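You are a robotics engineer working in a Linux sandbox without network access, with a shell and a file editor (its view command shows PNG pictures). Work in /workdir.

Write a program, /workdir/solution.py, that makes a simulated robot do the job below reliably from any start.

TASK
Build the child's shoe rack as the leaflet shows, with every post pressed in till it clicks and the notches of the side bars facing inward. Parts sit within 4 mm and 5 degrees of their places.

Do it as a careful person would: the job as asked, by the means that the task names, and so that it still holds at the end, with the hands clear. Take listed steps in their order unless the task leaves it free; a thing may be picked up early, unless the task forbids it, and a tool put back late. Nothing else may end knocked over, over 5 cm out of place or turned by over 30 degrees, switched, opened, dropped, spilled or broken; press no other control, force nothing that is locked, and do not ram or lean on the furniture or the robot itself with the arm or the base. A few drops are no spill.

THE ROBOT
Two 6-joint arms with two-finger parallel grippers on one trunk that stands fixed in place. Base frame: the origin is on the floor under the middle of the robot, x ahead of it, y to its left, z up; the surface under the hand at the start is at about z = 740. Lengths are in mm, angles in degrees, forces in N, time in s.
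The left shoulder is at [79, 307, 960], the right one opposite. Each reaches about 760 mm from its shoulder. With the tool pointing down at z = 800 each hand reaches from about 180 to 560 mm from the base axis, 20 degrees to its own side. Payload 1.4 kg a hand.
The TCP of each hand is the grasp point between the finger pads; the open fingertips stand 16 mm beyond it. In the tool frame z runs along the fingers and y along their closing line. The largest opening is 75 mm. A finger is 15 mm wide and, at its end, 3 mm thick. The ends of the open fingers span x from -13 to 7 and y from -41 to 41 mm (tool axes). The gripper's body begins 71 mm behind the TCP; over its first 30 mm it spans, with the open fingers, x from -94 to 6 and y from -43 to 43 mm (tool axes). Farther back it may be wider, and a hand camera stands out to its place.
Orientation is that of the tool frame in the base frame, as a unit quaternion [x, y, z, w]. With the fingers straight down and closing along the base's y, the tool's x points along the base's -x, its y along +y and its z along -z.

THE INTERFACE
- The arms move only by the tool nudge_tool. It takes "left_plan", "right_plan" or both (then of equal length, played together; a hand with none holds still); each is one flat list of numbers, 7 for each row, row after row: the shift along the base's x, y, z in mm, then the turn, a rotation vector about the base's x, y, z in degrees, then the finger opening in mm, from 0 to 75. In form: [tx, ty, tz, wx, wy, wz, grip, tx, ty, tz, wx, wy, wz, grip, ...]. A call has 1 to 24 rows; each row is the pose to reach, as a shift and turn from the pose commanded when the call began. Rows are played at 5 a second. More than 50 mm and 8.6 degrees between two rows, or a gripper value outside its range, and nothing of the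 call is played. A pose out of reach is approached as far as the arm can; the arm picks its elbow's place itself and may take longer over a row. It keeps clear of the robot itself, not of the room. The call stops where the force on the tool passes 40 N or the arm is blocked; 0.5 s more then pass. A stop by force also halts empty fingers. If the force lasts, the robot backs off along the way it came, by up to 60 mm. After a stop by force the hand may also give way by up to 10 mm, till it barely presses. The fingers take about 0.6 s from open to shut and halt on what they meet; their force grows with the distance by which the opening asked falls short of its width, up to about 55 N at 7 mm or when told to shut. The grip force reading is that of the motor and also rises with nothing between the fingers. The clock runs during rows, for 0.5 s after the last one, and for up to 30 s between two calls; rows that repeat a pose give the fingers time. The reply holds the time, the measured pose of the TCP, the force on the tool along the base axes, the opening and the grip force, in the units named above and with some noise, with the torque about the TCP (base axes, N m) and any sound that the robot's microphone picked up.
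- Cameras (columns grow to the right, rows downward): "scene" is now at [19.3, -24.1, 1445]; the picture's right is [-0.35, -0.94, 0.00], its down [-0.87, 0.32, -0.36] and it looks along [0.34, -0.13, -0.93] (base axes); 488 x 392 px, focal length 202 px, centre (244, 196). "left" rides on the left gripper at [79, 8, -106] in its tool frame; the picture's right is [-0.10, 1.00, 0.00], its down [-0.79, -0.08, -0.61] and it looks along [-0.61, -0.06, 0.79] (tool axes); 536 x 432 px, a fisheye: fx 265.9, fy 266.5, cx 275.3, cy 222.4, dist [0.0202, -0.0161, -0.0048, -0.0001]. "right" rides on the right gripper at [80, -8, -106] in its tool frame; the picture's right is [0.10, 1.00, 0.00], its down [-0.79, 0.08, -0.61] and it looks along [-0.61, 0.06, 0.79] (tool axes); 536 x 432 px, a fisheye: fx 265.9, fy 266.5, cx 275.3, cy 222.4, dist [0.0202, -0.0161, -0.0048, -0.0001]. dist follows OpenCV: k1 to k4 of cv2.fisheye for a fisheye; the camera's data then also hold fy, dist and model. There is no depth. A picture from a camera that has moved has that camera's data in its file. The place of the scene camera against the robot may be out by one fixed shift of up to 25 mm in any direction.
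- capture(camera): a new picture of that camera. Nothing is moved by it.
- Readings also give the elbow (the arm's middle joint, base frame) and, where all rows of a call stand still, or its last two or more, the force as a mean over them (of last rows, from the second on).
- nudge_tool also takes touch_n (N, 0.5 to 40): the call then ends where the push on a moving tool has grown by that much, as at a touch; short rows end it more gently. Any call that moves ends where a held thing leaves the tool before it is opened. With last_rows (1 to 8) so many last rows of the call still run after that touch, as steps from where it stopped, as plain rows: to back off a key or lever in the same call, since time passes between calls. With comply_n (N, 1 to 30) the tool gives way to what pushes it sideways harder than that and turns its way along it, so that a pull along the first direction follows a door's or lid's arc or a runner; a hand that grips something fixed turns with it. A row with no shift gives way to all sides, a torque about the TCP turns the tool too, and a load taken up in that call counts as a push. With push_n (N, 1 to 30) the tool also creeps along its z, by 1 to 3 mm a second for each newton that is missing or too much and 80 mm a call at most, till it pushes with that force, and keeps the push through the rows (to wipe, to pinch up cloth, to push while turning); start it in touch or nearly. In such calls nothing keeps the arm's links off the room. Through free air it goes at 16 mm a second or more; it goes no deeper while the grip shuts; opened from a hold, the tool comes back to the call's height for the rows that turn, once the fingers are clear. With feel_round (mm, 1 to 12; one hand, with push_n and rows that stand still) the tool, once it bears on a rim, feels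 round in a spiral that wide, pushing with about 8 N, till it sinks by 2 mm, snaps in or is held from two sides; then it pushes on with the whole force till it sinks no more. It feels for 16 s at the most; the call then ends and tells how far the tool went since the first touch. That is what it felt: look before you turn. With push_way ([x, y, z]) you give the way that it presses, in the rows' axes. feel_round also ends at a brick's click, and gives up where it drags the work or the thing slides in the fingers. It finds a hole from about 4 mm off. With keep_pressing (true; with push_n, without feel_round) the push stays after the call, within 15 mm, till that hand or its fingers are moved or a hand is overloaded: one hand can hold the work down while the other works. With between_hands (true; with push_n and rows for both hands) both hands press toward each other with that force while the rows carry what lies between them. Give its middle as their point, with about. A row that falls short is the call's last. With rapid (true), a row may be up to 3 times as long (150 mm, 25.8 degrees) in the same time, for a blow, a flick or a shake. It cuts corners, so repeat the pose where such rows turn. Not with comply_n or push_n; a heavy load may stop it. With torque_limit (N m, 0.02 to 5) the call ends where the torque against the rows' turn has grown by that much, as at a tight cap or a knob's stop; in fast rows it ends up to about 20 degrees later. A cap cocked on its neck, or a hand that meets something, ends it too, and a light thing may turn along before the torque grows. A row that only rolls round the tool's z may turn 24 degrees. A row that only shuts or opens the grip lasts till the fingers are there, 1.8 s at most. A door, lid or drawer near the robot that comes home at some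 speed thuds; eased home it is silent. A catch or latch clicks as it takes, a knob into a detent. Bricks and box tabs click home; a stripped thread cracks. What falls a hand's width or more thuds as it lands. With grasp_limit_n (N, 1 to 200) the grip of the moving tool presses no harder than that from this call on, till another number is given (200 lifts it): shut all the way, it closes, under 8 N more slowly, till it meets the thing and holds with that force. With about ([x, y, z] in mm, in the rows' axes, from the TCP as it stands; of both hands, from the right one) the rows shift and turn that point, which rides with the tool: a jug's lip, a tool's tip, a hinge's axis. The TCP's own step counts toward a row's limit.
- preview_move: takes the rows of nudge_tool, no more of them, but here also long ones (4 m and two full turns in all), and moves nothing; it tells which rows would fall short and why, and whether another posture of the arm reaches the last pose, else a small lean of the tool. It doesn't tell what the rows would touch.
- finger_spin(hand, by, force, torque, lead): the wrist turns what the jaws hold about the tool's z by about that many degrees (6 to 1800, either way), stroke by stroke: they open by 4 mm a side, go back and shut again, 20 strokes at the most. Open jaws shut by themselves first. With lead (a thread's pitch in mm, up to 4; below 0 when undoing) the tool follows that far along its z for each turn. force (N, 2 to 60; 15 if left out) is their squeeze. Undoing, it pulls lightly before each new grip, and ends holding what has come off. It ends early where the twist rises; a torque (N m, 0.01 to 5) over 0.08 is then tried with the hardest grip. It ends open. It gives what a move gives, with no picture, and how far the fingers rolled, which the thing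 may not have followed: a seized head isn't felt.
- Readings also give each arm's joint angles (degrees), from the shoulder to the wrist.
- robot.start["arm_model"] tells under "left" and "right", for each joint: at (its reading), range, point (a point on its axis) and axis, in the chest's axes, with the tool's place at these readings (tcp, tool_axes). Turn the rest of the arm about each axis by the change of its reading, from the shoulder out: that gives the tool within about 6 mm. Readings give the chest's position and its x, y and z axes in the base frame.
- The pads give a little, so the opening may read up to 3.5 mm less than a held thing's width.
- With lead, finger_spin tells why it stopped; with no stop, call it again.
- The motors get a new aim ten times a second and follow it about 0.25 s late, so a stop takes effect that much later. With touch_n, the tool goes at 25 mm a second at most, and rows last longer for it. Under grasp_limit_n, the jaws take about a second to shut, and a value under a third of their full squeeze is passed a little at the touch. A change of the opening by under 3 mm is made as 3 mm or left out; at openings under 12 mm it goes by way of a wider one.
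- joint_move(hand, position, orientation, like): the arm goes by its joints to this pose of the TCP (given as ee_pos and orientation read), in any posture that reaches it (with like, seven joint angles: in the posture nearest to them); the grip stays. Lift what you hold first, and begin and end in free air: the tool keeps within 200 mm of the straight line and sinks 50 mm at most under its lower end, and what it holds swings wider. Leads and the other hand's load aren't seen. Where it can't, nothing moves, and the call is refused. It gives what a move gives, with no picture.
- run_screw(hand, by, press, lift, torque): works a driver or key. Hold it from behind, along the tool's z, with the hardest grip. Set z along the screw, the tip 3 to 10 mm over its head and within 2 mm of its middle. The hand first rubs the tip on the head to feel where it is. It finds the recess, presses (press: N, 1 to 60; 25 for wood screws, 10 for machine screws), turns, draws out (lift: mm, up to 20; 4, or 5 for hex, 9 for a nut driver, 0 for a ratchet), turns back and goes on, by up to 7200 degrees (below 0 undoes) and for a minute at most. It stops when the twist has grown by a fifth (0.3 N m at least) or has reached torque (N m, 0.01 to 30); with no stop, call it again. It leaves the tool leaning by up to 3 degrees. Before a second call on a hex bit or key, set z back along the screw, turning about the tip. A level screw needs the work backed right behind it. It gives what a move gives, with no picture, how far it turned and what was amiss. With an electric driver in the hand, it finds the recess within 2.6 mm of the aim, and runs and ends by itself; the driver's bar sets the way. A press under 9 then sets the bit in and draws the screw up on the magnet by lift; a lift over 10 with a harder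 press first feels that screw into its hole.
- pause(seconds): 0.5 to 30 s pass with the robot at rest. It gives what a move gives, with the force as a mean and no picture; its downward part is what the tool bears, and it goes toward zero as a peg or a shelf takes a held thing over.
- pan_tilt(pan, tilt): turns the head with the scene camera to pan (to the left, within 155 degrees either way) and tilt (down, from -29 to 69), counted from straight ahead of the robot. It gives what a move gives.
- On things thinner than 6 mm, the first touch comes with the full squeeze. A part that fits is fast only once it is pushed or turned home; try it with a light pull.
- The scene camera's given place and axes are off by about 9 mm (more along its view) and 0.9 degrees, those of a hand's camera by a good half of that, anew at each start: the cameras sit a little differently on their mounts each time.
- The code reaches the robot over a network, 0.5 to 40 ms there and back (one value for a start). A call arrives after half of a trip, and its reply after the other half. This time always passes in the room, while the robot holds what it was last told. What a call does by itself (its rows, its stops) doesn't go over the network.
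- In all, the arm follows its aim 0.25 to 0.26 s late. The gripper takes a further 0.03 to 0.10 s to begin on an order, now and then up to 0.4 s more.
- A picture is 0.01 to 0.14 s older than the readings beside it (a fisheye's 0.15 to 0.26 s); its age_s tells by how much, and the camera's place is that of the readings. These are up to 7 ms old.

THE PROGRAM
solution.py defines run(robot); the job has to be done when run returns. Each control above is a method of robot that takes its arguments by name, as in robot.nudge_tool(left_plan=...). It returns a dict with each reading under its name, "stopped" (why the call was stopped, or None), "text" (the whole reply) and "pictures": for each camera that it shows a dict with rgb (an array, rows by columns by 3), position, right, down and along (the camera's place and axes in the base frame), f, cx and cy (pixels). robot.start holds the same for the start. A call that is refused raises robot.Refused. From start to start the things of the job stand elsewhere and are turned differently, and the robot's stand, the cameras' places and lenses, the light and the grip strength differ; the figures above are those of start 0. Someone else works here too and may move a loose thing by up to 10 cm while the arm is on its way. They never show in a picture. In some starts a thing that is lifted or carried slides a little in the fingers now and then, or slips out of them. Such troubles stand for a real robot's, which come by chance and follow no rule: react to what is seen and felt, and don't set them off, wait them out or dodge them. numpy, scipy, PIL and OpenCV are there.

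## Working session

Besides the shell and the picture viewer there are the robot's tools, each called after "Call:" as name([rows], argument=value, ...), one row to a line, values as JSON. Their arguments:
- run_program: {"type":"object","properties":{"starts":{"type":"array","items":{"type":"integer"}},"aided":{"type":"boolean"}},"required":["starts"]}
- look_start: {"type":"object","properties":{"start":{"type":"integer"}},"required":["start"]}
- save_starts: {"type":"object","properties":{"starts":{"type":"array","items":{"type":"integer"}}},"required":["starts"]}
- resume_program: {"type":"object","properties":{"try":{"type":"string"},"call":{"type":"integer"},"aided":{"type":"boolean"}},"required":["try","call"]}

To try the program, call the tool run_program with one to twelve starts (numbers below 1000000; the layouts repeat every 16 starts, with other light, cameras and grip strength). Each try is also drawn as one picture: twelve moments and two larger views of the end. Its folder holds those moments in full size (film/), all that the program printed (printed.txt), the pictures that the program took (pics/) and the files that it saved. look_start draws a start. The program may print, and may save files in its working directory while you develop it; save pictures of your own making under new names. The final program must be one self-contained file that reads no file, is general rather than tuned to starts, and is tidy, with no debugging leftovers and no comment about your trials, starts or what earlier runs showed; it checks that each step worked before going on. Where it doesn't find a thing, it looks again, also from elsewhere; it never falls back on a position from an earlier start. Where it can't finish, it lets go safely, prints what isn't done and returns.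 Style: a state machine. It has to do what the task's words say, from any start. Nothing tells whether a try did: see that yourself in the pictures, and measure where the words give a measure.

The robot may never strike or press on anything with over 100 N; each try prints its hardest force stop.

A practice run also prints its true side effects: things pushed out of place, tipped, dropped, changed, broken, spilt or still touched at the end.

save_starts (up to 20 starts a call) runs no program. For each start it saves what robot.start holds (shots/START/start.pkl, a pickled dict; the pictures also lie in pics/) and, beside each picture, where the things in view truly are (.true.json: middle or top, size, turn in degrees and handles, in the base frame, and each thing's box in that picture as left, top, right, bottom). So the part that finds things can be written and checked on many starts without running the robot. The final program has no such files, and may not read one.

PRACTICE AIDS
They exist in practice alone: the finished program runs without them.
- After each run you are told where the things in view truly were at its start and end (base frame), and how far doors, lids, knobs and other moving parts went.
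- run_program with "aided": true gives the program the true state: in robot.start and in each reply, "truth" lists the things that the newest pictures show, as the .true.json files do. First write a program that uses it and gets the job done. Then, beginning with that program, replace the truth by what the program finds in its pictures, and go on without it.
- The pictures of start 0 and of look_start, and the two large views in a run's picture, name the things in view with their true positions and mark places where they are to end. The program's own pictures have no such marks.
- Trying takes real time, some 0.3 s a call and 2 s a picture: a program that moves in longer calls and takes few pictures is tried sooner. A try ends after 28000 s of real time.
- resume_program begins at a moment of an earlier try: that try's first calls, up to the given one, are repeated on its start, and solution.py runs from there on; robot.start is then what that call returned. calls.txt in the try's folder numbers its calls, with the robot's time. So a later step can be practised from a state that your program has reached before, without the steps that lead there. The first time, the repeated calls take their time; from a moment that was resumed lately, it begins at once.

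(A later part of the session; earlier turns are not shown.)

```bash
cd /workdir; cat src/g_plan.py
```

```text
# ---------------------------------------------------------------- choosing grasps, relays and viewpoints

Grasp = collections.namedtuple("Grasp", "pose opening cost firm")
Move = collections.namedtuple("Move", "cost action hand part place tool opening partner", defaults=[None])
HOVER = 55.0
SPINS = np.array([turn("z", angle) for angle in range(0, 360, 15)])


def pinch(point, azimuth, tilt, depth):
    """A hand that has the point on the middle line of its pads, this far beyond the TCP."""
    return tool(point, azimuth, tilt) @ at(6 - 0.4 * depth, 0, -depth)


def rod_grasps(opening, rows):
    return [Grasp(flip @ pinch([0, 0, along], 0, tilt, depth), opening, cost, True)
            for along, tilt, depth, cost in rows for flip in (np.eye(4), turn("y", 180))]


def bar_grasps(rows):
    return [Grasp(turn("z", side) @ at(0, 0, 21) @ turn("y", roll) @ pinch([0, along, 0], 90, tilt, depth),
                  46 if roll else 38, cost, not roll) for along, tilt, roll, depth, cost in rows for side in (0, 180)]


BAR_GRASPS = bar_grasps(
    [(0, 0, 0, 4, 0.1), (0, 15, 0, 4, 0), (0, 30, 0, 4, 0.3), (0, 45, 0, 4, 1), (0, -15, 0, 4, 0.6),
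     (-21, 0, 0, 4, 0.8), (-21, 30, 0, 4, 0.8), (21, 0, 0, 4, 0.8), (-46, 15, 0, 4, 2), (-46, 45, 0, 4, 3.5)]
    + [(along, tilt, 0, 8, 1.2) for along in (-21, 0, 21) for tilt in (-20, -10, 0)] + [(33, tilt, 0, 8, 2) for tilt in (-8, 8)]
    + [(0, tilt, side * roll, 6, roll / 5) for tilt in (0, 25) for roll in (15, 26, 37) for side in (-1, 1)]
    + [(along, tilt, roll, 9, 2) for along, tilt in ((-50, 35), (50, -20), (-50, 0)) for roll in (-90, 90, 180)])
GRASPS = {
    POST: rod_grasps(36, [(42, 30, 0, 0), (42, 43, 0, 0.5), (42, 15, 0, 0.8), (33, 62, 9, 3), (33, 90, 9, 5),
                          (-33, 90, 9, 5), (33, -55, 9, 4)]),
    RAIL: rod_grasps(30, [(0, 90, 6, 0), (0, 70, 6, 0.5), (0, 110, 6, 0.5), (45, 90, 6, 1), (45, 70, 6, 1.3),
                          (-45, 90, 6, 1), (0, 90, 10.5, 1.5), (45, 80, 10.5, 2.5), (-45, 90, 10.5, 2.5)]),
    MIDDLE_BAR: BAR_GRASPS, TOP_BAR: BAR_GRASPS}


def moved_with(kind, old, new, T):
    """Pose T, moved as a part has moved from old to new; a rod's turn about itself or end for end doesn't count."""
    if kind.round:
        a, b = old[:3, 2], new[:3, 2]
        new = pose(aligned(a, np.sign(a @ b) * b)[:3, :3] @ old[:3, :3], new[:3, 3])
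    return new @ inv(old) @ T


def way_in(purpose, T):
    """The direction in which a hand comes to its pose."""
    if purpose == "meet":
        return T[..., :3, 2]
    across = T[..., :3, 1] * (purpose == "pick")
    return unit(across * across[..., 2:] - UP)


class Planner:
    """Rates hand poses by reach and clearance, and finds the cheapest chain of grasps that brings a part to its seat."""

    RELAY = {"hand_over": 3.0, "set_down": 4.0}

    def __init__(self, belief, room, sight, start):
        self.belief, self.room, self.sight = belief, room, sight
        self.random, self.whim = np.random.default_rng(2), 0.0
        self.fields = {hand: View(hand, start["pictures"][hand]) for hand in HANDS}
        for hand, field in self.fields.items():
            field.cover_hand(MOUNTS[hand], WIDE)
            field.open = cv2.erode(field.open, np.ones((21, 21)))

    def rate(self, hand, T, opening, purpose, part):
        """The cost of each pose in an array: infinite if the hand can't come to it."""
        kin = self.belief.kin[hand]
        q = kin.inverse(np.array([shifted(T, -d * way_in(purpose, T)) for d in (0, 0.4 * HOVER, HOVER + 10)]))
        margin = kin.margin(q).min(0)
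        cost = np.where(margin > 5, (np.maximum(22 - margin, 0) / 9) ** 2, np.inf)
        if purpose != "meet":
            cost[T[:, 2, 2] > -0.25] = np.inf
        i = np.flatnonzero(np.isfinite(cost))
        if len(i):
            gaps = self.room.clearance(hand, q[:, i], opening, ignore=[part], alone=True)
            gap = np.minimum(gaps.min(0), gaps[-1] - 6)
            cost[i] += np.where(gap > 0, (np.maximum(12 - gap, 0) / 6) ** 2, np.inf)
            lever = kin.jacobian(q[0, i], T[i, :3, 3])[:, 2]
            give = np.sum(lever ** 2 / Arm.STIFFNESS, 1)
            cost[i] += (give / 5.5) ** 3 * (1 if purpose == "press" else 0.3) + 0.3 * (q[0, i, 5] / 1.5) ** 2
            if purpose == "press":
                aim = q[0, i] - 24 * lever / Arm.STIFFNESS
                cost[i] += 12 * ((kin.margin(aim) < 0) | (self.room.own_gap(self.room.body(hand, aim, opening)) < 0))
            if part.kind.round:
                cost[i] += (1 if purpose == "meet" else 12) * T[i, 2, 1] ** 2
        return cost + self.whim * self.random.random(len(cost))

    def options(self, hand, part, grasps, places, purpose):
        """For each place of a part and each grasp: the cost and pose of the hand, a rod being turned as suits best."""
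        spins = SPINS if part.kind.round else SPINS[:1]
        T = np.array(places)[:, None, None] @ spins @ np.array([g.pose for g in grasps])[:, None]
        cost, openings = np.zeros(T.shape[:3]), np.array([g.opening for g in grasps])
        for opening in set(openings):
            some = T[:, openings == opening]
            cost[:, openings == opening] = self.rate(hand, some.reshape(-1, 4, 4), opening, purpose, part).reshape(some.shape[:3])
        return cost.min(2), np.take_along_axis(T, cost.argmin(2)[:, :, None, None, None], 2)[:, :, 0]

    def stations(self, kind):
        """Poses in the air at which a part may go from hand to hand."""
        level = aligned(kind.axis, np.array([0, 1.0, 0])) @ at(*-kind.shape.ball[:3])
        yaws, rolls = ((0, -25, 25), [0]) if kind.round else ([0], range(0, 360, 30))
        return [at(x, 0, z) @ turn("z", yaw + end) @ turn("y", roll) @ level for x, z in ((300, 1080), (380, 1060), (350, 1150))
                for yaw in yaws for end in (0, 180) for roll in rolls]

    def spots(self, part):
        """Poses on the table with free room round them."""
        low, high = self.room.low + 20, self.room.high - 20
        steps = np.arange(2500)[:, None] * [0.81917, 0.67104, 0.5497] + self.whim
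        places = np.r_[low, 0] + steps % 1 * np.r_[high - low, 360]
        places = np.array([at(x, y, TABLE) @ turn("z", angle) @ part.kind.rests[0] for x, y, angle in places])
        balls = moved_balls(places, part.kind.balls)
        inside = np.all((balls[..., :2] > low) & (balls[..., :2] < high), (1, 2))
        return places[inside][self.room.distance(balls[inside] + [0, 0, 14, 0], [part]).min(1) > 13][:300]

    @staticmethod
    def apart(kind, grasps):
        """For each two grasps: nothing if both hands fit on the part at once, else infinity."""
        hands = np.array([moved_balls(g.pose, hand_balls(g.opening + 10)[0]) for g in grasps])
        if kind.round:
            hands[..., 0], hands[..., 1] = norm(hands[..., :2]), 0
        return np.array([np.where(ball_gaps(hands, balls) > 14, 0, np.inf) for balls in hands])

    def relays(self, part, grasps, value, wanted):
        """Lowers the value of each grasp where another hand or the table helps; returns the first moves of these ways.

        Of the awkward grasps, only the wanted ones are followed up on the table.
        """
        kind, moves = part.kind, {}
        price = np.array([g.cost for g in grasps])
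        stations, apart = self.stations(kind), self.apart(kind, grasps)
        air = {hand: self.options(hand, part, grasps, stations, "meet") for hand in HANDS}
        spots = self.spots(part) if kind in BARS else []
        used = {hand: np.flatnonzero(wanted[hand] | (price < 1)) for hand in HANDS}
        table = {hand: self.options(hand, part, [grasps[g] for g in used[hand]], spots, "pick") for hand in HANDS if len(spots)}
        for _, hand in itertools.product(range(2), HANDS):
            other = OTHER[hand]
            total = air[hand][0][:, :, None] + apart + (air[other][0] + price + value[other])[:, None] + self.RELAY["hand_over"]
            for g in np.flatnonzero(total.min((0, 2)) < value[hand]):
                s, k = np.unravel_index(total[:, g].argmin(), total[:, g].shape)
                T, value[hand][g] = air[hand][1][s, g], total[s, g, k]
                place = T @ inv(grasps[g].pose)
                partner = Move(0, "meet", other, part, place, air[other][1][s, k], grasps[k].opening + 10)
                moves[hand, g] = Move(total[s, g, k], "hand_over", hand, part, place, T, grasps[g].opening + 10, partner)
            if table:
                later = np.min([(table[h][0] + (price + value[h])[used[h]]).min(1) for h in HANDS], 0)
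                total = table[hand][0] + later[:, None] + self.RELAY["set_down"]
                for g, costs, tools in zip(used[hand], total.T, table[hand][1].swapaxes(0, 1)):
                    s = costs.argmin()
                    if costs[s] < value[hand][g]:
                        value[hand][g] = costs[s]
                        moves[hand, g] = Move(costs[s], "set_down", hand, part, spots[s], tools[s], grasps[g].opening)
        return moves

    def seatings(self, part, grasps, seat):
        """For each hand and grasp, the cost of bringing the part home; and the moves that do it."""
        place, value, moves = self.belief.shelf.pose @ seat.pose, {}, {}
        places = [place, place @ turn("y", 180)][:1 + part.kind.round]
        for hand in HANDS:
            cost, T = self.options(hand, part, grasps, places, "press" if part.kind is POST else "fit")
            value[hand] = cost.min(0) + [0 if g.firm else np.inf for g in grasps]
            for g, end in enumerate(cost.argmin(0)):
                moves[hand, g] = Move(value[hand][g], "fit", hand, part, place, T[end, g], grasps[g].opening)
        return value, moves

    def pick(self, parts, seats, urgent=()):
        """The best way to take up one of the parts, by preference an urgent one, for one of the seats: a move and its seat."""
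        grasps, found = GRASPS[parts[0].kind], []
        price = np.array([g.cost for g in grasps])
        picks = {(hand, part): self.options(hand, part, grasps, [part.pose], "pick") for hand in HANDS for part in parts}
        wanted = {hand: np.any([np.isfinite(picks[hand, part][0][0]) for part in parts], 0) for hand in HANDS}
        values = {seat: self.seatings(parts[0], grasps, seat)[0] for seat in seats}
        for with_help in (False, True):
            for seat, value in values.items():
                if with_help:
                    self.relays(parts[0], grasps, value, wanted)
                for (hand, part), (cost, T) in picks.items():
                    total = cost[0] + price + value[hand] + (8 if urgent and part not in urgent else 0)
                    g = total.argmin()
                    found.append((Move(total[g], "pick", hand, part, part.pose, T[0, g], grasps[g].opening), seat))
            best = min(found, key=lambda pair: pair[0].cost)
            if best[0].cost < 4.5:
                break
        return best

    def carry(self, part, seat):
        """The best next move for a held part."""
        grasps = [self.present_grasp(part)] + GRASPS[part.kind]
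        value, moves = self.seatings(part, grasps, seat)
        if value[part.hand][0] > 4.5:
            wanted = {hand: np.arange(len(grasps)) < (hand == part.hand) for hand in HANDS}
            moves.update(self.relays(part, grasps, value, wanted))
        return moves[part.hand, 0]

    @staticmethod
    def present_grasp(part):
        return Grasp(inv(part.pose), 46 if part.kind in BARS else GRASPS[part.kind][0].opening, np.inf, True)

    def easiest(self, part, purpose):
        """The best way to take hold of a part where it is."""
        grasps, moves = GRASPS[part.kind], []
        for hand in HANDS:
            cost, T = self.options(hand, part, grasps, [part.pose], purpose)
            moves += [Move(cost[0, g] + grasp.cost, purpose, hand, part, part.pose, T[0, g], grasp.opening)
                      for g, grasp in enumerate(grasps)]
        return min(moves, key=lambda move: move.cost)

    def in_the_way(self, bars, posts):
        """Those of the loose posts that keep a hand from one of the bars."""
        found = []
        for bar in bars:
            with self.room.foreseen((), (POST,)):
                move = self.easiest(bar, "pick")
            if self.easiest(bar, "pick").cost > move.cost + 3:
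                q = self.belief.kin[move.hand].inverse(np.array([shifted(move.tool, rise * UP) for rise in (0, 25, HOVER)]))
                body = self.room.body(move.hand, q, move.opening).reshape(-1, 4)
                found += [post for post in posts if ball_gaps(moved_balls(post.pose, POST.balls), body) < 10]
        return found

    def stow(self, bar, hand, grasp, seats, future):
        """Where to put a bar, held in the grasp, so that it is easy to bring to one of the seats in the future."""
        grasps = [g for g in GRASPS[bar.kind] if g.cost < 1]
        with self.room.foreseen(*future):
            spots, later = self.spots(bar), np.inf
            if not len(spots):
                return Move(np.inf, "set_down", hand, bar, None, None, grasp.opening)
            values = [self.seatings(bar, grasps, seat)[0] for seat in seats]
            for h in HANDS:
                value = np.min([v[h] for v in values], 0).clip(max=2 * self.RELAY["set_down"]) + [g.cost for g in grasps]
                later = np.minimum(later, (self.options(h, bar, grasps, spots, "pick")[0] + value).min(1))
        cost, T = self.options(hand, bar, [grasp], spots, "pick")
        total = cost[:, 0] + later + np.where(self.room.distance(moved_balls(spots, bar.kind.balls) + [0, 0, 14, 0], [bar]).min(1) > 13, 0, np.inf)
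        s = total.argmin()
        return Move(total[s], "set_down", hand, bar, spots[s], T[s, 0], grasp.opening)

    def lookout(self, hand, points, distance, across=None, unlike=(), avoid=None):
        """A pose from which the hand's camera has the points in plain view, if possible along a given line."""
        belief, kin, count, centre = self.belief, self.belief.kin[hand], 4000, points.mean(0)
        azimuth, tilt, right, down, far = self.random.uniform([-150, -15, -0.7, -0.8, 0.75], [150, 65, 0.7, 0.2, 1.5], (count, 5)).T
        T = np.tile(np.eye(4), (count, 1, 1))
        T[:, :3, :3] = Rotation.from_euler("ZY", np.c_[azimuth, 180 - tilt], degrees=True).as_matrix()
        seen_at = apply(MOUNTS[hand], unit(np.c_[right, down, np.ones(count)]) * distance * far[:, None])
        T[:, :3, 3] = centre - (T[:, :3, :3] @ seen_at[..., None])[..., 0]
        T[0] = belief.tool(hand)
        q, cameras = kin.inverse(T), T @ MOUNTS[hand]
        P, rays = apply(np.linalg.inv(cameras), points), centre - cameras[:, :3, 3]
        shown = self.fields[hand].shows(P)
        score = -1.5 * np.abs(np.log(norm(rays) / distance)) + 0.8 * unit(P)[..., 2].min(1)
        score += 2 * np.abs(unit(rays) @ across) if across is not None else -unit(rays)[:, 2]
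        score -= sum(1.5 * np.exp(-norm(cameras[:, :3, 3] - eye) / 90) for eye in unlike)
        score -= 0.15 * np.nan_to_num(norm(q - belief.angles(hand))) + 1e3 * (kin.margin(q) < 10)
        score -= np.nan_to_num(np.maximum(q[:, 4] / DEG - 125, 0) / 20) ** 2
        order = np.argsort(-score - 4 * shown.mean(1))[:500]
        order = order[score[order] > -100]
        if len(order) and avoid is not None:
            order = order[ball_gaps(self.room.body(hand, q[order], WIDE), avoid) > 35]
        order = order[self.room.clearance(hand, q[order], WIDE) > 25][:30] if len(order) else order
        for i in order:
            shown[i] &= self.sight.unhidden(P[i] * 0.95, P[i] * 0.95, None, *self.sight.surroundings(hand, cameras[i]))
        return T[order[np.argmax(score[order] + 4 * shown[order].mean(1))]] if len(order) else None
```

```bash
cd /workdir; sed -n 1,290p src/h_job.py
```

```text
# ---------------------------------------------------------------- the job

FORCES, BAR_FORCES = (16, 20, 24, 28), (10,)


class Seat:
    """Where a part belongs on the shelf, and how deep it goes in. A post is fast only once it has clicked."""

    def __init__(self, name, kind, T, depth):
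        self.name, self.kind, self.pose, self.depth = name, kind, T, depth
        self.part, self.clicks, self.presses, self.troubles = None, 0, 0, 0

    def empty(self):
        self.part, self.clicks, self.presses = None, 0, 0

    def done(self):
        return self.part is not None and (self.clicks > 0 or self.kind is not POST)


def leaflet():
    """The steps of the leaflet, each a list of seats. The shelf's x points to the robot's left, its y toward the robot."""
    steps = []
    for storey, (level, bar) in enumerate((("lower", MIDDLE_BAR), ("upper", TOP_BAR))):
        up = at(0, 0, storey * STOREY)
        sides, rows = (("left", 1), ("right", -1)), (("far", -1), ("middle", 0), ("near", 1))
        steps.append([Seat(f"{level} {row} {side} post", POST, up @ at(x * SOCKET_X, y * SOCKET_Y, POST_MIDDLE), 18)
                      for row, y in rows if y for side, x in sides])
        steps.append([Seat(f"{side} {bar.name}", bar, up @ at(x * SOCKET_X, 0, BAR_FOOT) @ turn("z", 90 + 90 * x), 18)
                      for side, x in sides])
        steps.append([Seat(f"{level} {row} rail", RAIL, up @ at(0, y * NOTCH_PITCH, RAIL_MIDDLE) @ turn("y", 90), 15)
                      for row, y in rows])
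    return steps


def feet(kind, T):
    """The lower end of an upright part, or both ends of a level one."""
    ends = apply(T, kind.ends)
    return ends[ends[:, 2] < ends[:, 2].min() + 50]


class Job:
    """The state machine. Each state is a method that returns the name of the next, or raises Trouble."""

    PATIENCE = 10
    PARKS = {"left": tool([300, 470, 1020], 35, 10), "right": tool([300, -470, 1020], -35, 10)}

    def __init__(self, robot):
        self.robot, self.belief, self.arms = robot, Belief(robot.start), {}
        self.room, self.sight = Room(self.belief), Sight(self.belief)
        self.planner = Planner(self.belief, self.room, self.sight, robot.start)
        for hand in HANDS:
            self.arms[hand] = Arm(robot, hand, self.belief, self.arms)
        self.steps = leaflet()
        self.seat, self.move, self.stowed = self.steps[0][0], None, []
        self.zones, self.searches, self.inspections = {}, 0, 0
        self.last_seen = np.array([400.0, 300.0])

    def run(self, state="survey"):
        while state:
            try:
                state = getattr(self, state)()
            except Trouble as trouble:
                print(f"{self.seat.name}, {state}: {trouble}")
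                self.seat.troubles += 1
                state = "finish" if self.seat.troubles > self.PATIENCE else "recover"

    # Getting about.

    def claim(self, hand, T, force=0):
        """The room that an arm needs at T; to press, it has to aim far below."""
        kin = self.belief.kin[hand]
        q = kin.inverse(T)
        bend = self.arms[hand].bend(q, T[:3, 3], -force * UP)
        return self.room.body(hand, q + np.outer([0, 0.35, 0.7, 1.05], bend), 40, self.belief.held(hand)).reshape(-1, 4)

    def reach(self, hand, T, opening=None, way=None, claim=None):
        """Takes a hand to T, exactly if the way in is given. The other hand makes room, also for what is claimed."""
        belief, arm, other = self.belief, self.arms[hand], OTHER[hand]
        q = arm.kin.inverse(T)
        if arm.kin.margin(q) < 1:
            raise NoWay("a pose is out of reach")
        width = max(arm.width, opening or 0)
        may_park = not belief.held(other) and norm(between(belief.tool(other), self.PARKS[other])[:3]) > 60
        needed = np.vstack([self.claim(hand, T)] + ([] if claim is None else [claim]))
        crowded = may_park and ball_gaps(needed, self.room.body(other, belief.angles(other), WIDE)) < 20
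        vias = None if crowded else self.room.route(hand, q, width)
        if vias is None and may_park and T is not self.PARKS[hand]:
            self.reach(other, self.PARKS[other])
        if vias is None:
            vias = self.room.route(hand, q, width)
        if vias is None:
            raise NoWay(f"the {hand} arm finds no free way")
        if opening:
            arm.opening = opening
        if way is None:
            arm.travel([*vias, q])
        else:
            arm.settle(T, way, vias)
        self.check_load(hand)

    def write_off(self, part):
        """The part is not where it was believed to be: it will have to be looked for."""
        self.last_seen = self.belief.where(part)[:2, 3]
        for seat in itertools.chain(*self.steps):
            if seat.part is part:
                seat.empty()
        self.belief.lose(part)

    def check_load(self, hand):
        part = self.belief.held(hand)
        if part and self.arms[hand].width < part.kind.width - 7:
            self.write_off(part)
            raise Trouble(f"the {part.kind.name} has slipped out of the fingers")

    def let_go(self, move, way):
        arm = self.arms[move.hand]
        arm.grip(move.opening)
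        arm.withdraw(-way, HOVER)

    # Looking.

    def look(self, hand):
        """Takes a picture, corrects the belief by it, and looks in it for whatever is missing or has been moved."""
        belief = self.belief
        view = self.sight.view(hand, self.robot.capture(camera=hand)["pictures"][hand])
        self.sight.follow_all(view, belief.known())
        for thing in belief.known():
            if thing.misses == 1 and thing.base is None and thing.kind not in STORES:
                self.unsettle(thing, 2.5)
                self.sight.follow(view, thing)
        self.sight.discover(view, (self.room.window - 480, self.room.window + 10))
        for thing in belief.known():
            if thing.misses >= 3 and thing.kind.width and not (thing.built or thing.hand):
                self.write_off(thing)
        if self.room.low is not None:
            self.room.take_stock()
        return view

    def look_at(self, hand, points, distance, **wishes):
        T = self.planner.lookout(hand, points, distance, **wishes)
        if T is None:
            return None
        try:
            self.reach(hand, T, WIDE)
        except NoWay:
            return None
        return self.look(hand)

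    def look_over(self, hand, zone):
        """Looks at a patch of the table, each time from another side."""
        points = np.array([[min(zone[0] + x, self.room.window), zone[1] + y, TABLE + 20]
                           for x in (-110, 0, 110) for y in (-110, 0, 110)])
        view = self.look_at(hand, points, 330, unlike=self.zones[zone])
        self.zones[zone].append(self.belief.camera(hand)[:3, 3])
        return view

    def unsettle(self, thing, size=1.0):
        """Allows for a thing having slid: between the jaws if it is held, else on what it stands on."""
        if thing.hand:
            frame, doubt = self.belief.tool(thing.hand), spread([3, 0.2, 3], [0.3, 3, 0.3])
        else:
            frame, doubt = at(*thing.pose[:3, 3]), spread([2, 2, 0.02], [0.01, 0.01, 150 / thing.kind.length])
        self.belief.loosen(thing, frame, doubt * size ** 2)

    def misfit(self, part, place):
        """From each foot of a part to where it belongs."""
        gaps = feet(part.kind, place)[None] - feet(part.kind, self.belief.where(part))[:, None]
        return gaps[np.arange(len(gaps)), norm(gaps).argmin(1)]

    def off_centre(self, part, place):
        """How far the part is beside its place; across a rail's notches counts less, since they guide it in."""
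        gaps = (self.misfit(part, place) @ self.belief.shelf.pose[:3, :3])[:, :2]
        return norm(gaps * [1, 0.4 if part.kind is RAIL else 1]).max()

    def unsure(self, part):
        """How well the feet of a held part are known against the shelf, in mm."""
        T = self.belief.where(part)
        doubt = self.belief.doubt(part, self.belief.thing_moves(self.belief.shelf))
        return max(np.sqrt(np.trace(carried(doubt, T, at(*foot))[:2, :2])) for foot in feet(part.kind, T))

    def watch(self, hand, part, place, **wishes):
        """The hand looks, along the other hand's jaws, at the feet of a part and at their place."""
        points = feet(part.kind, self.belief.where(part))
        if part.kind is RAIL:
            points = points[[norm(points - self.belief.kin[hand].points[0]).argmin()]]
            points = np.vstack([points, points + 0.3 * (place[:3, 3] - points)])
        points = np.vstack([points + rise * UP for rise in (-25, 0, 15)])
        return self.look_at(hand, points, 210, across=self.belief.tool(OTHER[hand])[:3, 1], **wishes)

    # Taking hold.

    def take_hold(self, move):
        """Comes up to a part, looks whether it still is where it was, and grips it."""
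        belief, arm, part = self.belief, self.arms[move.hand], move.part
        way = way_in(move.action, move.tool)
        T = moved_with(part.kind, move.place, belief.where(part), move.tool)
        self.reach(move.hand, shifted(T, -HOVER * way), move.opening, way, self.claim(move.hand, T, FORCES[-1] * (move.action == "press")))
        if not part.base:
            self.unsettle(part)
        seen = part.seen
        self.look(move.hand)
        if part.pose is not None and part.seen == seen and (part.misses or not part.built):
            self.reach(move.hand, shifted(T, -(HOVER + 35) * way), way=way)
            self.look(move.hand)
        if part.pose is None or part.misses:
            if part.pose is not None and not part.hand and not self.belief.shelf.misses:
                self.write_off(part)
            raise Trouble(f"the {part.kind.name} is not where it was")
        before, T = T, moved_with(part.kind, move.place, belief.where(part), move.tool)
        if norm(between(before, T) * [1, 1, 1, 60, 60, 60]) > 22:
            raise Trouble(f"the {part.kind.name} has been moved")
        for _ in range(3):
            arm.settle(T, way)
            if norm(between(belief.tool(move.hand), T)[:3]) < 2.5:
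                break
        arm.grip(0)
        if arm.width < part.kind.width - 7:
            self.let_go(move, way)
            if part.built:
                self.write_off(part)
            raise Trouble(f"the fingers missed the {part.kind.name}")

    def lay_in_jaws(self, part):
        """The jaws have squared the part up, unless their opening shows that it sits askew."""
        across = np.abs(part.pose[1, :3])
        width = part.kind.width if part.kind.round or across[0] > across[2] else 25.3
        if self.arms[part.hand].width < width - 0.3:
            self.belief.clamp(part)
        else:
            self.belief.loosen(part, self.belief.tool(part.hand), spread(2.5, 4))
            self.look(part.hand)

    def push_home(self, hand):
        """Presses a post ever harder till it clicks; a bar only needs a light push."""
        arm, seat = self.arms[hand], self.seat
        q, seat.presses = arm.q, seat.presses + 1
        try:
            for force in FORCES if seat.kind is POST else BAR_FORCES:
                if not arm.clicks:
                    arm.press(q, self.belief.tool(hand)[:3, 3], force)
        except Trouble as trouble:
            print(f"{seat.name}: {trouble}")
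        seat.clicks += arm.take_clicks()
        arm.relax(q)
        self.unsettle(self.belief.shelf, 0.7)

    def future_of(self, kind):
        """The seats for a kind of bar; and which seats will be filled, and which loose kinds used up, by its turn."""
        step = next(i for i, step in enumerate(self.steps) if step[0].kind is kind)
        filled = [seat for seat in itertools.chain(*self.steps[:step]) if not seat.part]
        return self.steps[step], (filled, (POST, MIDDLE_BAR) if kind is TOP_BAR else ())

    def loose(self, *kinds):
        return [t for t in self.belief.of(*kinds) if t.pose is not None and not t.built]

    def rescue(self):
        """A move that takes up a bar which the growing rack would put out of reach, if there is such a bar."""
        for bar in self.loose(*BARS):
            seats, future = self.future_of(bar.kind)
            if future[0] and self.stowed.count(bar) < 2:
                with self.room.foreseen(*future):
                    later = self.planner.easiest(bar, "pick").cost
                if later > 7:
                    move = self.planner.easiest(bar, "pick")
                    grasp = Grasp(inv(bar.pose) @ move.tool, move.opening, 0, True)
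                    if move.cost < later - 4 and np.isfinite(self.planner.stow(bar, move.hand, grasp, seats, future).cost):
                        self.stowed.append(bar)
                        return move
        return None

    # The states.

    def survey(self):
        """Finds the shelf from the head, then the other things and the arms' errors from the hands."""
        belief, room = self.belief, self.room
        for hand in HANDS:
            self.reach(hand, self.PARKS[hand], WIDE)
        for head in (None, (0, 58), (-15, 66), (15, 50)):
            if head:
                self.robot.pan_tilt(pan=head[0], tilt=head[1])
            overview = self.sight.view("scene", self.robot.capture(camera="scene")["pictures"]["scene"])
            self.sight.discover(overview, (150, 700))
            if belief.shelf.pose is not None:
                break
        else:
            raise Trouble("the shelf is not to be seen")
        room.window, room.leaflet, room.leaflet_end = self.sight.back_of_table(overview) - np.array([15, 15, -15])
        x, y = belief.shelf.pose[:2, 3]
        zones = [(x, y + 130), (x - 90, y + 330), (x + 100, y + 330), (x, y - 130), (x - 60, y - 330), (x + 60, y - 330),
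                 (x, y + 500), (x - 130, y), (x + 130, y)]
```

```bash
cd /workdir; sed -n 290,560p src/h_job.py; cat dev/common.py dev/t34.py dev/trace.py dev/snap.py
```

```text
                 (x, y + 500), (x - 130, y), (x + 130, y)]
        self.zones = {zone: [] for zone in zones}
        for hand, tour in (("left", zones[:3]), ("right", zones[3:6])):
            views = [view for view in (self.look_over(hand, zone) for zone in tour) if view]
            if not views or not self.sight.find_fingers(hand, views):
                raise Trouble(f"the {hand} camera doesn't make out its fingers")
        for zone in zones[6:] + zones:
            if len(belief.known()) < len(KIT) and self.searches < 6:
                self.searches += 1
                self.look_over("left" if zone[1] >= y else "right", zone)
        if any(store.pose is None for store in belief.of(*STORES)):
            raise Trouble("the post block or the rail holder is not to be seen")
        room.window, room.leaflet, room.leaflet_end = self.sight.back_of_table(overview) - np.array([3, 3, -8])
        room.take_stock()
        return "choose"

    def choose(self):
        """Picks the next seat in the leaflet's order, and the part and hand for it."""
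        if self.room.low is None:
            return "survey"
        if any(self.belief.held(hand) for hand in HANDS):
            return "carry"
        seats = next((left for left in ([s for s in step if not s.done()] for step in self.steps) if left), None)
        if not seats:
            return "inspect"
        self.seat = next((seat for seat in seats if seat.part), seats[0])
        self.planner.whim = min(self.seat.troubles, 3) * 0.7
        if self.seat.part:
            return "press"
        self.move = self.rescue()
        if self.move:
            return "pick"
        parts = self.loose(self.seat.kind)
        if not parts:
            return "search"
        urgent = self.planner.in_the_way(self.loose(MIDDLE_BAR), parts) if self.seat.kind is POST else ()
        self.move, self.seat = self.planner.pick(parts, seats if self.seat.kind in BARS else seats[:1], urgent)
        if np.isinf(self.move.cost):
            if any(t.pose is None for t in self.belief.of(self.seat.kind)):
                return "search"
            raise Trouble(f"no hand can bring a {self.seat.kind.name} there")
        return "pick"

    def search(self):
        """Looks over the table for a missing part, first near where one was last seen."""
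        self.searches += 1
        if self.searches % 4 == 0:
            self.seat.troubles += 1
        if self.seat.troubles > self.PATIENCE:
            raise Trouble(f"no {self.seat.kind.name} is to be found")
        zone = min(self.zones, key=lambda z: norm(z - self.last_seen) + 130 * len(self.zones[z]))
        self.look_over("left" if zone[1] + 30 * (-1) ** self.searches > 0 else "right", zone)
        return "choose"

    def pick(self):
        move = self.move
        self.take_hold(move)
        self.belief.hand_to(move.part, move.hand)
        self.arms[move.hand].withdraw(UP, HOVER)
        self.check_load(move.hand)
        self.lay_in_jaws(move.part)
        return "carry"

    def carry(self):
        part = next(self.belief.held(hand) for hand in HANDS if self.belief.held(hand))
        if part.kind is self.seat.kind:
            self.move = self.planner.carry(part, self.seat)
        else:
            self.move = self.planner.stow(part, part.hand, self.planner.present_grasp(part), *self.future_of(part.kind))
        if np.isinf(self.move.cost):
            self.lay_aside(part)
            raise Trouble(f"the {part.kind.name} is held so that it can't be fitted")
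        return self.move.action

    def hand_over(self):
        move, part = self.move, self.move.part
        self.reach(move.hand, move.tool)
        self.unsettle(part)
        self.look(move.hand)
        self.take_hold(move.partner)
        self.belief.hand_to(part, move.partner.hand)
        self.let_go(move, way_in("meet", move.tool))
        self.check_load(move.partner.hand)
        self.lay_in_jaws(part)
        return "carry"

    def set_down(self):
        """Stands a bar on the table, to take it anew with another grasp or hand."""
        belief, move, part = self.belief, self.move, self.move.part
        self.reach(move.hand, shifted(move.tool, HOVER * UP), way=-UP, claim=self.claim(move.hand, move.tool))
        self.unsettle(part)
        self.look(move.hand)
        T = shifted(move.place @ inv(part.pose), -UP)
        if self.room.clearance(move.hand, belief.kin[move.hand].inverse(T), move.opening) < -4:
            raise Trouble("the bar has slid in the fingers")
        self.arms[move.hand].settle(T, -UP)
        belief.put(part, move.place, spread([2, 2, 0.2], [0.2, 0.2, 2]), belief.shelf)
        part.base = None
        self.let_go(move, way_in("pick", move.tool))
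        return "choose"

    def fit(self):
        """Lines the held part up over its seat by both cameras, and lowers it in."""
        belief, move, seat, part = self.belief, self.move, self.seat, self.move.part
        arm, watcher, eyes = self.arms[move.hand], OTHER[move.hand], []

        def place():
            return belief.shelf.pose @ seat.pose

        def goal(gap):
            return shifted(moved_with(part.kind, move.tool @ part.pose, place(), move.tool), gap * UP)

        claim = self.claim(move.hand, goal(0), {POST: FORCES[-1], RAIL: 4}.get(part.kind, BAR_FORCES[-1]))
        self.reach(move.hand, goal(seat.depth + 25), way=-UP, claim=claim)
        self.unsettle(part)
        self.unsettle(belief.shelf, 0.5)
        self.look(move.hand)
        for _ in range(3):
            seen = part.seen
            self.watch(watcher, part, place(), unlike=eyes, avoid=claim)
            eyes.append(belief.camera(watcher)[:3, 3])
            if part.seen > seen and self.unsure(part) < 1.3:
                break
        if self.unsure(part) > 2.5 or belief.shelf.misses:
            raise Trouble(f"the {part.kind.name} and its seat are not seen well enough")
        shift = between(move.tool, goal(0))
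        if norm(shift[:3]) > 25 or np.isinf(self.planner.rate(move.hand, goal(0)[None], move.opening, "fit", part)[0]):
            raise Trouble(f"the {part.kind.name} or the shelf has moved")
        for _ in range(3):
            self.hover(arm, goal(seat.depth + 5), place())
            self.look(watcher)
            self.hover(arm, goal(seat.depth + 5), place(), 1.0)
            arm.take_clicks()
            arm.glide(goal(-0.5), -UP, seat.depth + 5, 4.5)
            if arm.clicks or self.is_in(part, place(), watcher):
                return "secure"
            arm.withdraw(UP, 14)
            self.unsettle(part, 0.4)
            self.unsettle(belief.shelf)
            self.look(move.hand)
        raise Trouble(f"the {part.kind.name} doesn't go in")

    def hover(self, arm, T, place, good=0.0):
        """Settles over a seat till the held part is lined up with it."""
        for _ in range(4):
            if self.off_centre(self.belief.held(arm.hand), place) < good:
                break
            arm.settle(T, -UP)
            self.check_load(arm.hand)
            good = max(good, 1.0) + 0.15

    def is_in(self, part, place, watcher):
        """Whether the held part has sunk into its seat; a level one may have tipped, so the picture has to tell."""
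        if part.kind is not POST:
            self.belief.jolt(part.hand)
            self.unsettle(part, 0.7)
            self.unsettle(self.belief.shelf, 0.5)
            self.look(watcher)
            self.belief.jolt(part.hand)
        return np.abs(self.misfit(part, place)[:, 2]).max() < 7

    def secure(self):
        """The part is in its seat: it is pressed home, and the hand lets go."""
        belief, move, seat, part = self.belief, self.move, self.seat, self.move.part
        belief.put(part, belief.shelf.pose @ seat.pose, SEATED, belief.shelf)
        seat.part, part.built, part.side = part, True, 9
        if part.kind is not RAIL:
            self.push_home(move.hand)
        self.let_go(move, -UP)
        self.unsettle(belief.shelf, 0.5)
        if part.kind is not POST and not self.lies_in(seat):
            raise Trouble(f"the {part.kind.name} has not sunk into its place")
        return "choose"

    def lies_in(self, seat):
        """Measures where a rail or bar lies; if that is not in its seat, it counts as a loose part again."""
        belief, part = self.belief, seat.part
        belief.put(part, belief.shelf.pose @ seat.pose, spread(2.5, 1), belief.shelf)
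        for hand in HANDS:
            self.look(hand)
        place = belief.shelf.pose @ seat.pose
        if part.misses < 2 and norm(self.misfit(part, place)).max() < 5:
            belief.put(part, place, spread([0.3, 0.8, 1.2], 0.2) if part.kind is RAIL else SEATED, belief.shelf)
            return True
        seat.empty()
        part.base, part.built = None, False
        return False

    def press(self):
        """Takes hold of a post that has not clicked yet, and presses it again."""
        seat = self.seat
        if seat.presses >= 3:
            print(f"{seat.name}: pressed with the full force, but no click was heard")
            seat.clicks = 1
            return "choose"
        move = self.move = self.planner.easiest(seat.part, "press")
        if np.isinf(move.cost):
            raise Trouble("no hand can press it")
        self.take_hold(move)
        self.push_home(move.hand)
        self.let_go(move, -UP)
        return "choose"

    def inspect(self):
        """Looks the finished rack over from both sides."""
        belief = self.belief
        self.inspections += 1
        for hand, x in zip(HANDS, (SOCKET_X, -SOCKET_X)):
            points = [(k * x, y, RAIL_MIDDLE + z) for k in (1, 0.4) for y in (-NOTCH_PITCH, NOTCH_PITCH) for z in (0, STOREY)]
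            self.look_at(hand, apply(belief.shelf.pose, points), 300, across=belief.shelf.pose[:3, 1])
        rails = [seat for step in self.steps for seat in step if seat.kind is RAIL]
        suspects = [seat for seat in rails if seat.part.misses and self.inspections < 3]
        return "finish" if all([self.lies_in(seat) for seat in suspects]) else "choose"

    def recover(self):
        """Frees the hands from wherever they are, so that the job can be planned anew."""
        for hand, arm in self.arms.items():
            self.check_load(hand)
            part = self.belief.held(hand)
            if not part and arm.opening == 0:
                arm.grip(max(36, arm.width + 20))
            gap = self.room.clearance(hand, self.belief.angles(hand), arm.width, part)
            if gap < 10:
                near_other = gap < self.room.clearance(hand, self.belief.angles(hand), arm.width, part, alone=True)
                arm.withdraw(-self.belief.tool(hand)[:3, 2] if near_other else UP, 45)
        return "choose"

    def lay_aside(self, part):
        """Lowers a held part onto a free place on the table, and lets go."""
        hand, room = part.hand, self.room
        kin = self.belief.kin[hand]
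        for x, y, azimuth, tilt in self.planner.random.uniform([*room.low, -90, 0], [*room.high, 90, 45], (400, 4)):
            T = tool([x, y, TABLE], azimuth, tilt)
            balls = np.vstack([moved_balls(T @ part.pose, part.kind.balls), moved_balls(T, hand_balls(40)[0])])
            T = shifted(T, (TABLE + 2 - np.min(balls[:, 2] - balls[:, 3])) * UP)
            q = kin.inverse(np.array([shifted(T, rise * UP) for rise in (0, 15, HOVER)]))
            if kin.margin(q).min() > 8 and room.clearance(hand, q[1:], 40, part, alone=True).min() > 14:
                self.reach(hand, shifted(T, HOVER * UP), way=-UP, claim=self.claim(hand, T))
                self.arms[hand].settle(T, -UP)
                self.write_off(part)
                self.let_go(Move(0, "set_down", hand, part, None, T, 40), -UP)
                return

    def finish(self):
        """Puts down what is still held, takes the hands away and says what is not done."""
        for hand in HANDS:
            try:
                self.recover()
                if self.belief.held(hand):
                    self.lay_aside(self.belief.held(hand))
                self.reach(hand, self.PARKS[hand])
            except Trouble as trouble:
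                print(f"the {hand} hand is not parked: {trouble}")
        missing = [seat.name for step in self.steps for seat in step if not seat.done()]
        print("Not done: " + ", ".join(missing) if missing else "The rack is built.")


def run(robot):
    Job(robot).run()
import sys,pickle,subprocess,importlib,time,json,os
sys.path[:0]=['/workdir','/workdir/dev']
subprocess.run([sys.executable,'/workdir/build.py','/workdir/dev/lib.py','/workdir/dev/snap.py'],check=True)
from lib import *
import lib
from mont import mont
np.set_printoptions(precision=2,suppress=True,linewidth=200)
def overlay(sight,view,things=None,s=2,fits=None):
    b=sight.belief; img=cv2.resize((255*(view.rgb/255)**.8)[:,:,::-1].astype(np.uint8),None,fx=s,fy=s,interpolation=cv2.INTER_CUBIC)
    for t in things or b.known():
        X=inv(b.camera(view.name))@b.where(t); P,o=sight.outline(view,t.kind,X,sight.surroundings(view.name,thing=t))
        for u in (view.pixels(apply(X,P))+.5)*s-.5: cv2.circle(img,tuple(np.round(u*16).astype(int)),14,(255,0,255),-1,cv2.LINE_AA,4)
        if t.kind in BARS:
            u=(view.pixels(apply(X,[[0,0,34],[22,0,34]]))*s).astype(int); cv2.line(img,tuple(u[0]),tuple(u[1]),(0,255,255),2)
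        if fits and fits.get(t):
            u=(view.pixels(apply(X,P.mean(0) if len(P) else np.zeros(3)))*s).astype(int); cv2.putText(img,'%d'%(100*fits[t].share),tuple(u),0,.5,(0,255,0),1)
    return img
NAMES={'bottom shelf':SHELF,'rack post':POST,'rack rail':RAIL,'middle side bar':MIDDLE_BAR,'top side bar':TOP_BAR}
def errors(b,truth):
    out=[]
    for tr in truth:
        k=NAMES.get(tr['name']); c=[t for t in b.known() if t.kind is k]
        if k is None: continue
        if not c: out.append((tr['name'],None,None)); continue
        d=[apply(b.where(t),k.shape.ball[:3]*(k is not SHELF)+[0,0,13*(k is SHELF)])-tr['centre'] for t in c]; i=np.argmin(norm(np.array(d)))
        out.append((tr['name'],d[i],c[i]))
    return out
import glob
def snap(run,n,kind='look'):
    f=glob.glob(f'/workdir/runs/{run:03d}_*/snaps/{kind}{n:03d}*.pkl') if kind=='look' else glob.glob(f'/workdir/runs/{run:03d}_*/snaps/state{n:03d}_{kind}.pkl')
    job=load_obj(f[0]); st=pickle.load(open('/workdir/shots/0/start.pkl','rb')); job.planner.fields=Planner(job.belief,job.room,job.sight,st).fields
    job.folder=os.path.dirname(os.path.dirname(f[0])); return job
def picture(folder,n):
    looks=sorted(glob.glob(f'{folder}/snaps/look*.pkl')); pics=sorted((f for f in glob.glob(f'{folder}/pics/*.png') if 'scene' not in f and '/000_' not in f),key=lambda f:int(os.path.basename(f).split('_')[0]))
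    f=pics[len(pics)-len(looks)+looks.index(f'{folder}/snaps/look{n:03d}.pkl')]; p=json.load(open(f[:-4]+'.json')); p['rgb']=cv2.imread(f)[:,:,::-1]; return f[:-4].split('_')[-1],p
from common import *
# replay looks of a run with the present code
run=int(sys.argv[1]); ims=[]
for n in map(int,sys.argv[2:]):
    job=snap(run,n); b=job.belief; h,p=picture(job.folder,n); F={}
    f0=job.sight.follow
    def follow(v,t): F[t]=f=f0(v,t); return f
    job.sight.follow=follow
    class R:
        def capture(s,camera): return {'pictures':{h:p}}
    job.robot=R(); v=job.look(h)
    print(n,len(b.known()),' '.join(f'{t.kind.name[:2]}{b.things.index(t)}:{f.share*100:.0f}/{f.count}' for t,f in F.items() if f))
    ims.append(overlay(job.sight,v,s=1.5,fits=F))
mont(ims,'/workdir/v/a.png',2,1)
np.set_printoptions(precision=1, suppress=True, linewidth=200)
NAMES = {'bottom shelf': SHELF, 'rack post': POST, 'rack rail': RAIL, 'middle side bar': MIDDLE_BAR, 'top side bar': TOP_BAR}
LOG = open('trace.txt', 'w', buffering=1)
def log(*a): print(*a, file=LOG)
TIMES = collections.Counter()
class Proxy:
    def __init__(s, robot): s.robot, s.start, s.Refused, s.n, s.last, s.truth = robot, robot.start, robot.Refused, 0, None, None
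    def __getattr__(s, name):
        def call(**kw):
            s.n += 1; t0 = time.time()
            r = getattr(s.robot, name)(**kw); TIMES[name] += time.time() - t0; TIMES[name + ' n'] += 1
            if r.get('truth'): s.truth = r['truth']
            if name == 'capture': s.last = r
            elif name == 'preview_move':
                if 'every row' not in r['text']: log('      PREVIEW', r['text'])
            else:
                ex = [l for l in r['text'].split('\n') if not l.startswith(('left_', 'right_', 'chest', 'head', 't:', 'truth')) and 'joints allow' not in l]
                h = next((h for h in HANDS if h + '_plan' in kw), None)
                if h: log('      #%d t=%.0f' % (s.n, r['t']), h, len(kw[h + '_plan']) // 7, 'rows', np.array(r[h + '_ee_pos']), 'F', np.array(r[h + '_contact_force']), 'w', r[h + '_grip_width'], ' | '.join(ex)[:400])
            return r
        return call
def overlay(sight, view, fits, s=1.5):
    b = sight.belief; img = cv2.resize((255 * (view.rgb / 255) ** .8)[:, :, ::-1].astype(np.uint8), None, fx=s, fy=s, interpolation=cv2.INTER_CUBIC)
    for t in b.known():
        X = inv(b.camera(view.name)) @ b.where(t); P, o = sight.outline(view, t.kind, X, sight.surroundings(view.name, thing=t))
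        for u in (view.pixels(apply(X, P)) + .5) * s - .5: cv2.circle(img, tuple(np.round(u * 16).astype(int)), 10, (255, 0, 255), -1, cv2.LINE_AA, 4)
        if t.kind in BARS:
            u = (view.pixels(apply(X, [[0, 0, 34], [22, 0, 34]])) * s).astype(int); cv2.line(img, tuple(u[0]), tuple(u[1]), (0, 255, 255), 1)
        if fits.get(t) and len(P):
            u = (view.pixels(apply(X, P.mean(0))) * s).astype(int); cv2.putText(img, '%d' % (100 * fits[t].share), tuple(u), 0, .45, (0, 255, 0), 1)
    return img
def truth_errors(job):
    b, out = job.belief, []
    def mid(t): return apply(b.where(t), t.kind.shape.ball[:3] * (t.kind is not SHELF) + [0, 0, 13 * (t.kind is SHELF)])
    for t in [b.shelf] + ([job.move.part] if job.move else []):
        c = [np.array(x['centre']) for x in job.robot.truth or [] if NAMES.get(x['name']) is t.kind]
        if t.pose is not None and c: d = min((mid(t) - x for x in c), key=norm); out.append(f'{t.kind.name} {d}')
    return '; '.join(out)
FITS = {}
_follow, _look, _press, _hover = Sight.follow, Job.look, Arm.press, Job.hover
def follow(s, view, t):
    FITS[t] = f = _follow(s, view, t); return f
def look(s, hand):
    n = s.robot.n + 1; FITS.clear(); dump_obj(s, f'snaps/look{n:03d}.pkl'); t0 = time.process_time()
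    v = _look(s, hand); b = s.belief
    log(f'    look #{n} {hand} {time.process_time() - t0:.1f}s known {len(b.known())}', ' '.join(f'{t.kind.name[:2]}{b.things.index(t)}:{f.share * 100:.0f}/{f.count}' for t, f in FITS.items() if f), '|', truth_errors(s))
    p = s.move and s.move.part
    if p and p.hand and s.move.action == 'fit': log('       misfit', s.misfit(p, b.shelf.pose @ s.seat.pose).ravel(), 'unsure %.2f' % s.unsure(p))
    cv2.imwrite(f'over/{n:03d}.jpg', overlay(s.sight, v, FITS)); return v
def press(s, q, point, force): log('     press', force); _press(s, q, point, force)
def hover(s, arm, T, place, good=0.0):
    _hover(s, arm, T, place, good); log('       hovered', s.misfit(s.belief.held(arm.hand), place).ravel())
Sight.follow, Job.look, Arm.press, Job.hover = follow, look, press, hover
def wrap(name, f):
    def state(s):
        m = s.move
        if name not in ('recover',) or True: dump_obj(s, f'snaps/state{s.robot.n:03d}_{name}.pkl')
        log(f'#{s.robot.n} {name}: {s.seat.name}', (m.hand, round(float(m.cost), 1), m.tool[:3, 3], m.tool[:3, 2]) if m and name in ('pick', 'fit', 'hand_over', 'set_down') else '')
        try: return f(s)
        except Trouble as t: log('  TROUBLE', t); raise
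    setattr(Job, name, state)
for _n in STATES: wrap(_n, getattr(Job, _n))
def run(robot):
    os.makedirs('snaps', exist_ok=True); os.makedirs('over', exist_ok=True); robot = Proxy(robot); t0 = time.time()
    if RESUME:
        job = load_obj(RESUME, robot); name = os.path.basename(RESUME); robot.n = int(name[5:8])
        st = pickle.load(open('/workdir/shots/0/start.pkl', 'rb')); job.planner.fields = Planner(job.belief, job.room, job.sight, st).fields
        job.run(name[9:-4])
    else: Job(robot).run()
    print('calls', robot.n, 'real', round(time.time() - t0), {k: round(v) for k, v in TIMES.items()})
import pickle, os, time, io, traceback
def dump_obj(obj, path):
    names = {id(v): k for k, v in globals().items() if isinstance(v, Kind) or (isinstance(v, type) and v.__module__ == Kind.__module__)}
    class P(pickle.Pickler):
        def persistent_id(s, o):
            if id(o) in names: return names[id(o)]
            if isinstance(o, View): return '<view>'
            if type(o).__name__ in ('Proxy', 'Fake'): return '<robot>'
    with open(path, 'wb') as f: P(f).dump(obj)
def load_obj(path, robot=None):
    class U(pickle.Unpickler):
        def persistent_load(s, k): return None if k == '<view>' else robot if k == '<robot>' else globals()[k]
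    return U(open(path, 'rb')).load()
```

```bash
cd /workdir; cat dev/f0.txt | tail -15; grep -n "^#" runs/016_start4/trace.txt | sed -n 1,200p | cut -c1-150 | tail -60; cat mont.py
```

```text
The rack is built.
L13 134s calls 272 pics 117 rows 2598 worst (-1, 'pick', 'right middle bar', 'right') Ppl1 fl1 Ppl7 hl fr1 Ppl0 fl0 Ppl3 fl2 Mpl2 fl0 Mpr4 fr0 Rpr3 fr1 Rpr3 fr1 Rpr2 fr1 Ppl2 fl1 Ppl7 hl fr1 Ppl1 fl0 Ppl7 fl4 Tpl2 fl1 Tpl7 sl sl sl sl Tpr3 fr1 Rpr5 fr4 Rpr7 fr4 Rpr6 fr4
left middle bar, choose: no hand can bring a middle bar there
left middle bar, choose: no hand can bring a middle bar there
left middle bar, choose: no hand can bring a middle bar there
left middle bar, choose: no hand can bring a middle bar there
left middle bar, choose: no hand can bring a middle bar there
left middle bar, choose: no hand can bring a middle bar there
left middle bar, choose: no hand can bring a middle bar there
left middle bar, choose: no hand can bring a middle bar there
left middle bar, choose: no hand can bring a middle bar there
left middle bar, choose: no hand can bring a middle bar there
left middle bar, choose: no hand can bring a middle bar there
Not done: left middle bar, lower far rail, lower middle rail, lower near rail, upper far left post, upper far right post, upper near left post, upper near right post, left top bar, right top bar, upper far rail, upper middle rail, upper near rail
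L14 23s calls 79 pics 30 rows 780 worst (6, 'pick', 'right middle bar', 'left') Ppl1 fl0 Ppl4 fl3 Ppl0 fl0 Ppl1 fl1 Mpl5 fl1
214:#253 pick: left middle bar ('left', 1.0, array([346.4, 413.6, 763.7]), array([-0. ,  0.3, -1. ]))
221:#264 carry: left middle bar 
222:#264 fit: left middle bar ('left', 0.1, array([459.2, 116.1, 869.4]), array([ 0.3, -0. , -1. ]))
237:#276 secure: left middle bar 
249:#290 choose: left middle bar 
250:#290 pick: lower far rail ('right', 2.4, array([ 417.2, -302.5,  764.6]), array([ 0.,  0., -1.]))
257:#301 carry: lower far rail 
258:#301 fit: lower far rail ('right', 1.1, array([472.5, -92.6, 877.8]), array([ 0.3, -0. , -1. ]))
274:#317 recover: lower far rail 
275:#317 choose: lower far rail 
276:#317 carry: lower far rail 
277:#317 fit: lower far rail ('right', 1.1, array([ 467.1, -103.1,  891.8]), array([ 0.3, -0. , -1. ]))
296:#334 secure: lower far rail 
301:#340 choose: lower far rail 
302:#340 pick: lower middle rail ('right', 1.7, array([ 460. , -422.5,  762.7]), array([ 0.3,  0. , -0.9]))
308:#349 carry: lower middle rail 
309:#349 fit: lower middle rail ('right', 0.1, array([427.4, -46.1, 875.5]), array([ 0.1,  0.3, -0.9]))
323:#361 recover: lower middle rail 
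325:#363 choose: lower middle rail 
326:#363 carry: lower middle rail 
327:#363 fit: lower middle rail ('right', 0.2, array([440.1, -39.8, 892.1]), array([ 0.1,  0.4, -0.9]))
350:#385 secure: lower middle rail 
356:#391 recover: lower middle rail 
357:#391 choose: lower middle rail 
358:#391 pick: lower middle rail ('right', 3.4, array([444. , -43. , 874.3]), array([ 0.3,  0.3, -0.9]))
366:#402 recover: lower middle rail 
367:#402 choose: lower middle rail 
368:#402 pick: lower middle rail ('right', 3.1, array([439.9, -43.5, 880.6]), array([ 0.1,  0.3, -0.9]))
377:#415 recover: lower middle rail 
378:#415 choose: lower middle rail 
379:#415 pick: lower middle rail ('right', 3.6, array([ 415.1, -463.1,  764.3]), array([-0.,  0., -1.]))
385:#424 carry: lower middle rail 
386:#424 fit: lower middle rail ('right', 3.8, array([431.6, -87.9, 878.1]), array([ 0.3, -0. , -1. ]))
441:#479 recover: lower middle rail 
443:#481 choose: lower middle rail 
444:#481 carry: lower middle rail 
445:#481 fit: lower middle rail ('right', 3.7, array([431.2, -90.7, 878.2]), array([ 0.3, -0.1, -1. ]))
459:#493 recover: lower middle rail 
461:#495 choose: lower middle rail 
462:#495 carry: lower middle rail 
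463:#495 fit: lower middle rail ('right', 3.3, array([426.5, -90.3, 892.1]), array([ 0.3, -0.1, -1. ]))
477:#507 recover: lower middle rail 
478:#507 choose: lower middle rail 
479:#507 carry: lower middle rail 
480:#507 fit: lower middle rail ('right', 1.7, array([430. , -88.5, 880.7]), array([ 0.3, -0.1, -1. ]))
537:#566 recover: lower middle rail 
538:#566 choose: lower middle rail 
539:#566 carry: lower middle rail 
540:#566 fit: lower middle rail ('right', 1.7, array([430.8, -93.2, 873.5]), array([ 0.2, -0.1, -1. ]))
566:#589 recover: lower middle rail 
568:#591 choose: lower middle rail 
569:#591 carry: lower middle rail 
570:#591 fit: lower middle rail ('right', 3.6, array([432.6, -89. , 870.3]), array([ 0.2, -0.3, -0.9]))
584:#603 recover: lower middle rail 
585:#603 choose: lower middle rail 
586:#603 carry: lower middle rail 
587:#603 fit: lower middle rail ('right', 3.5, array([431.8, -89.5, 873.6]), array([ 0.2, -0.3, -0.9]))
601:#615 finish: lower middle rail 
602:#615 recover: lower middle rail 
604:#617 recover: lower middle rail 
import sys, cv2, numpy as np
def mont(files, out, cols=2, s=1.0):
    ims=[cv2.imread(f) if isinstance(f,str) else f for f in files]
    ims=[cv2.resize(i,None,fx=s,fy=s,interpolation=cv2.INTER_CUBIC) for i in ims]
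    h=max(i.shape[0] for i in ims); w=max(i.shape[1] for i in ims)
    rows=(len(ims)+cols-1)//cols
    M=np.zeros((rows*h,cols*w,3),np.uint8)
    for k,i in enumerate(ims):
        M[(k//cols)*h:(k//cols)*h+i.shape[0],(k%cols)*w:(k%cols)*w+i.shape[1]]=i
    cv2.imwrite(out,M)
if __name__=='__main__':
    mont(sys.argv[4:],sys.argv[1],int(sys.argv[2]),float(sys.argv[3]))
```

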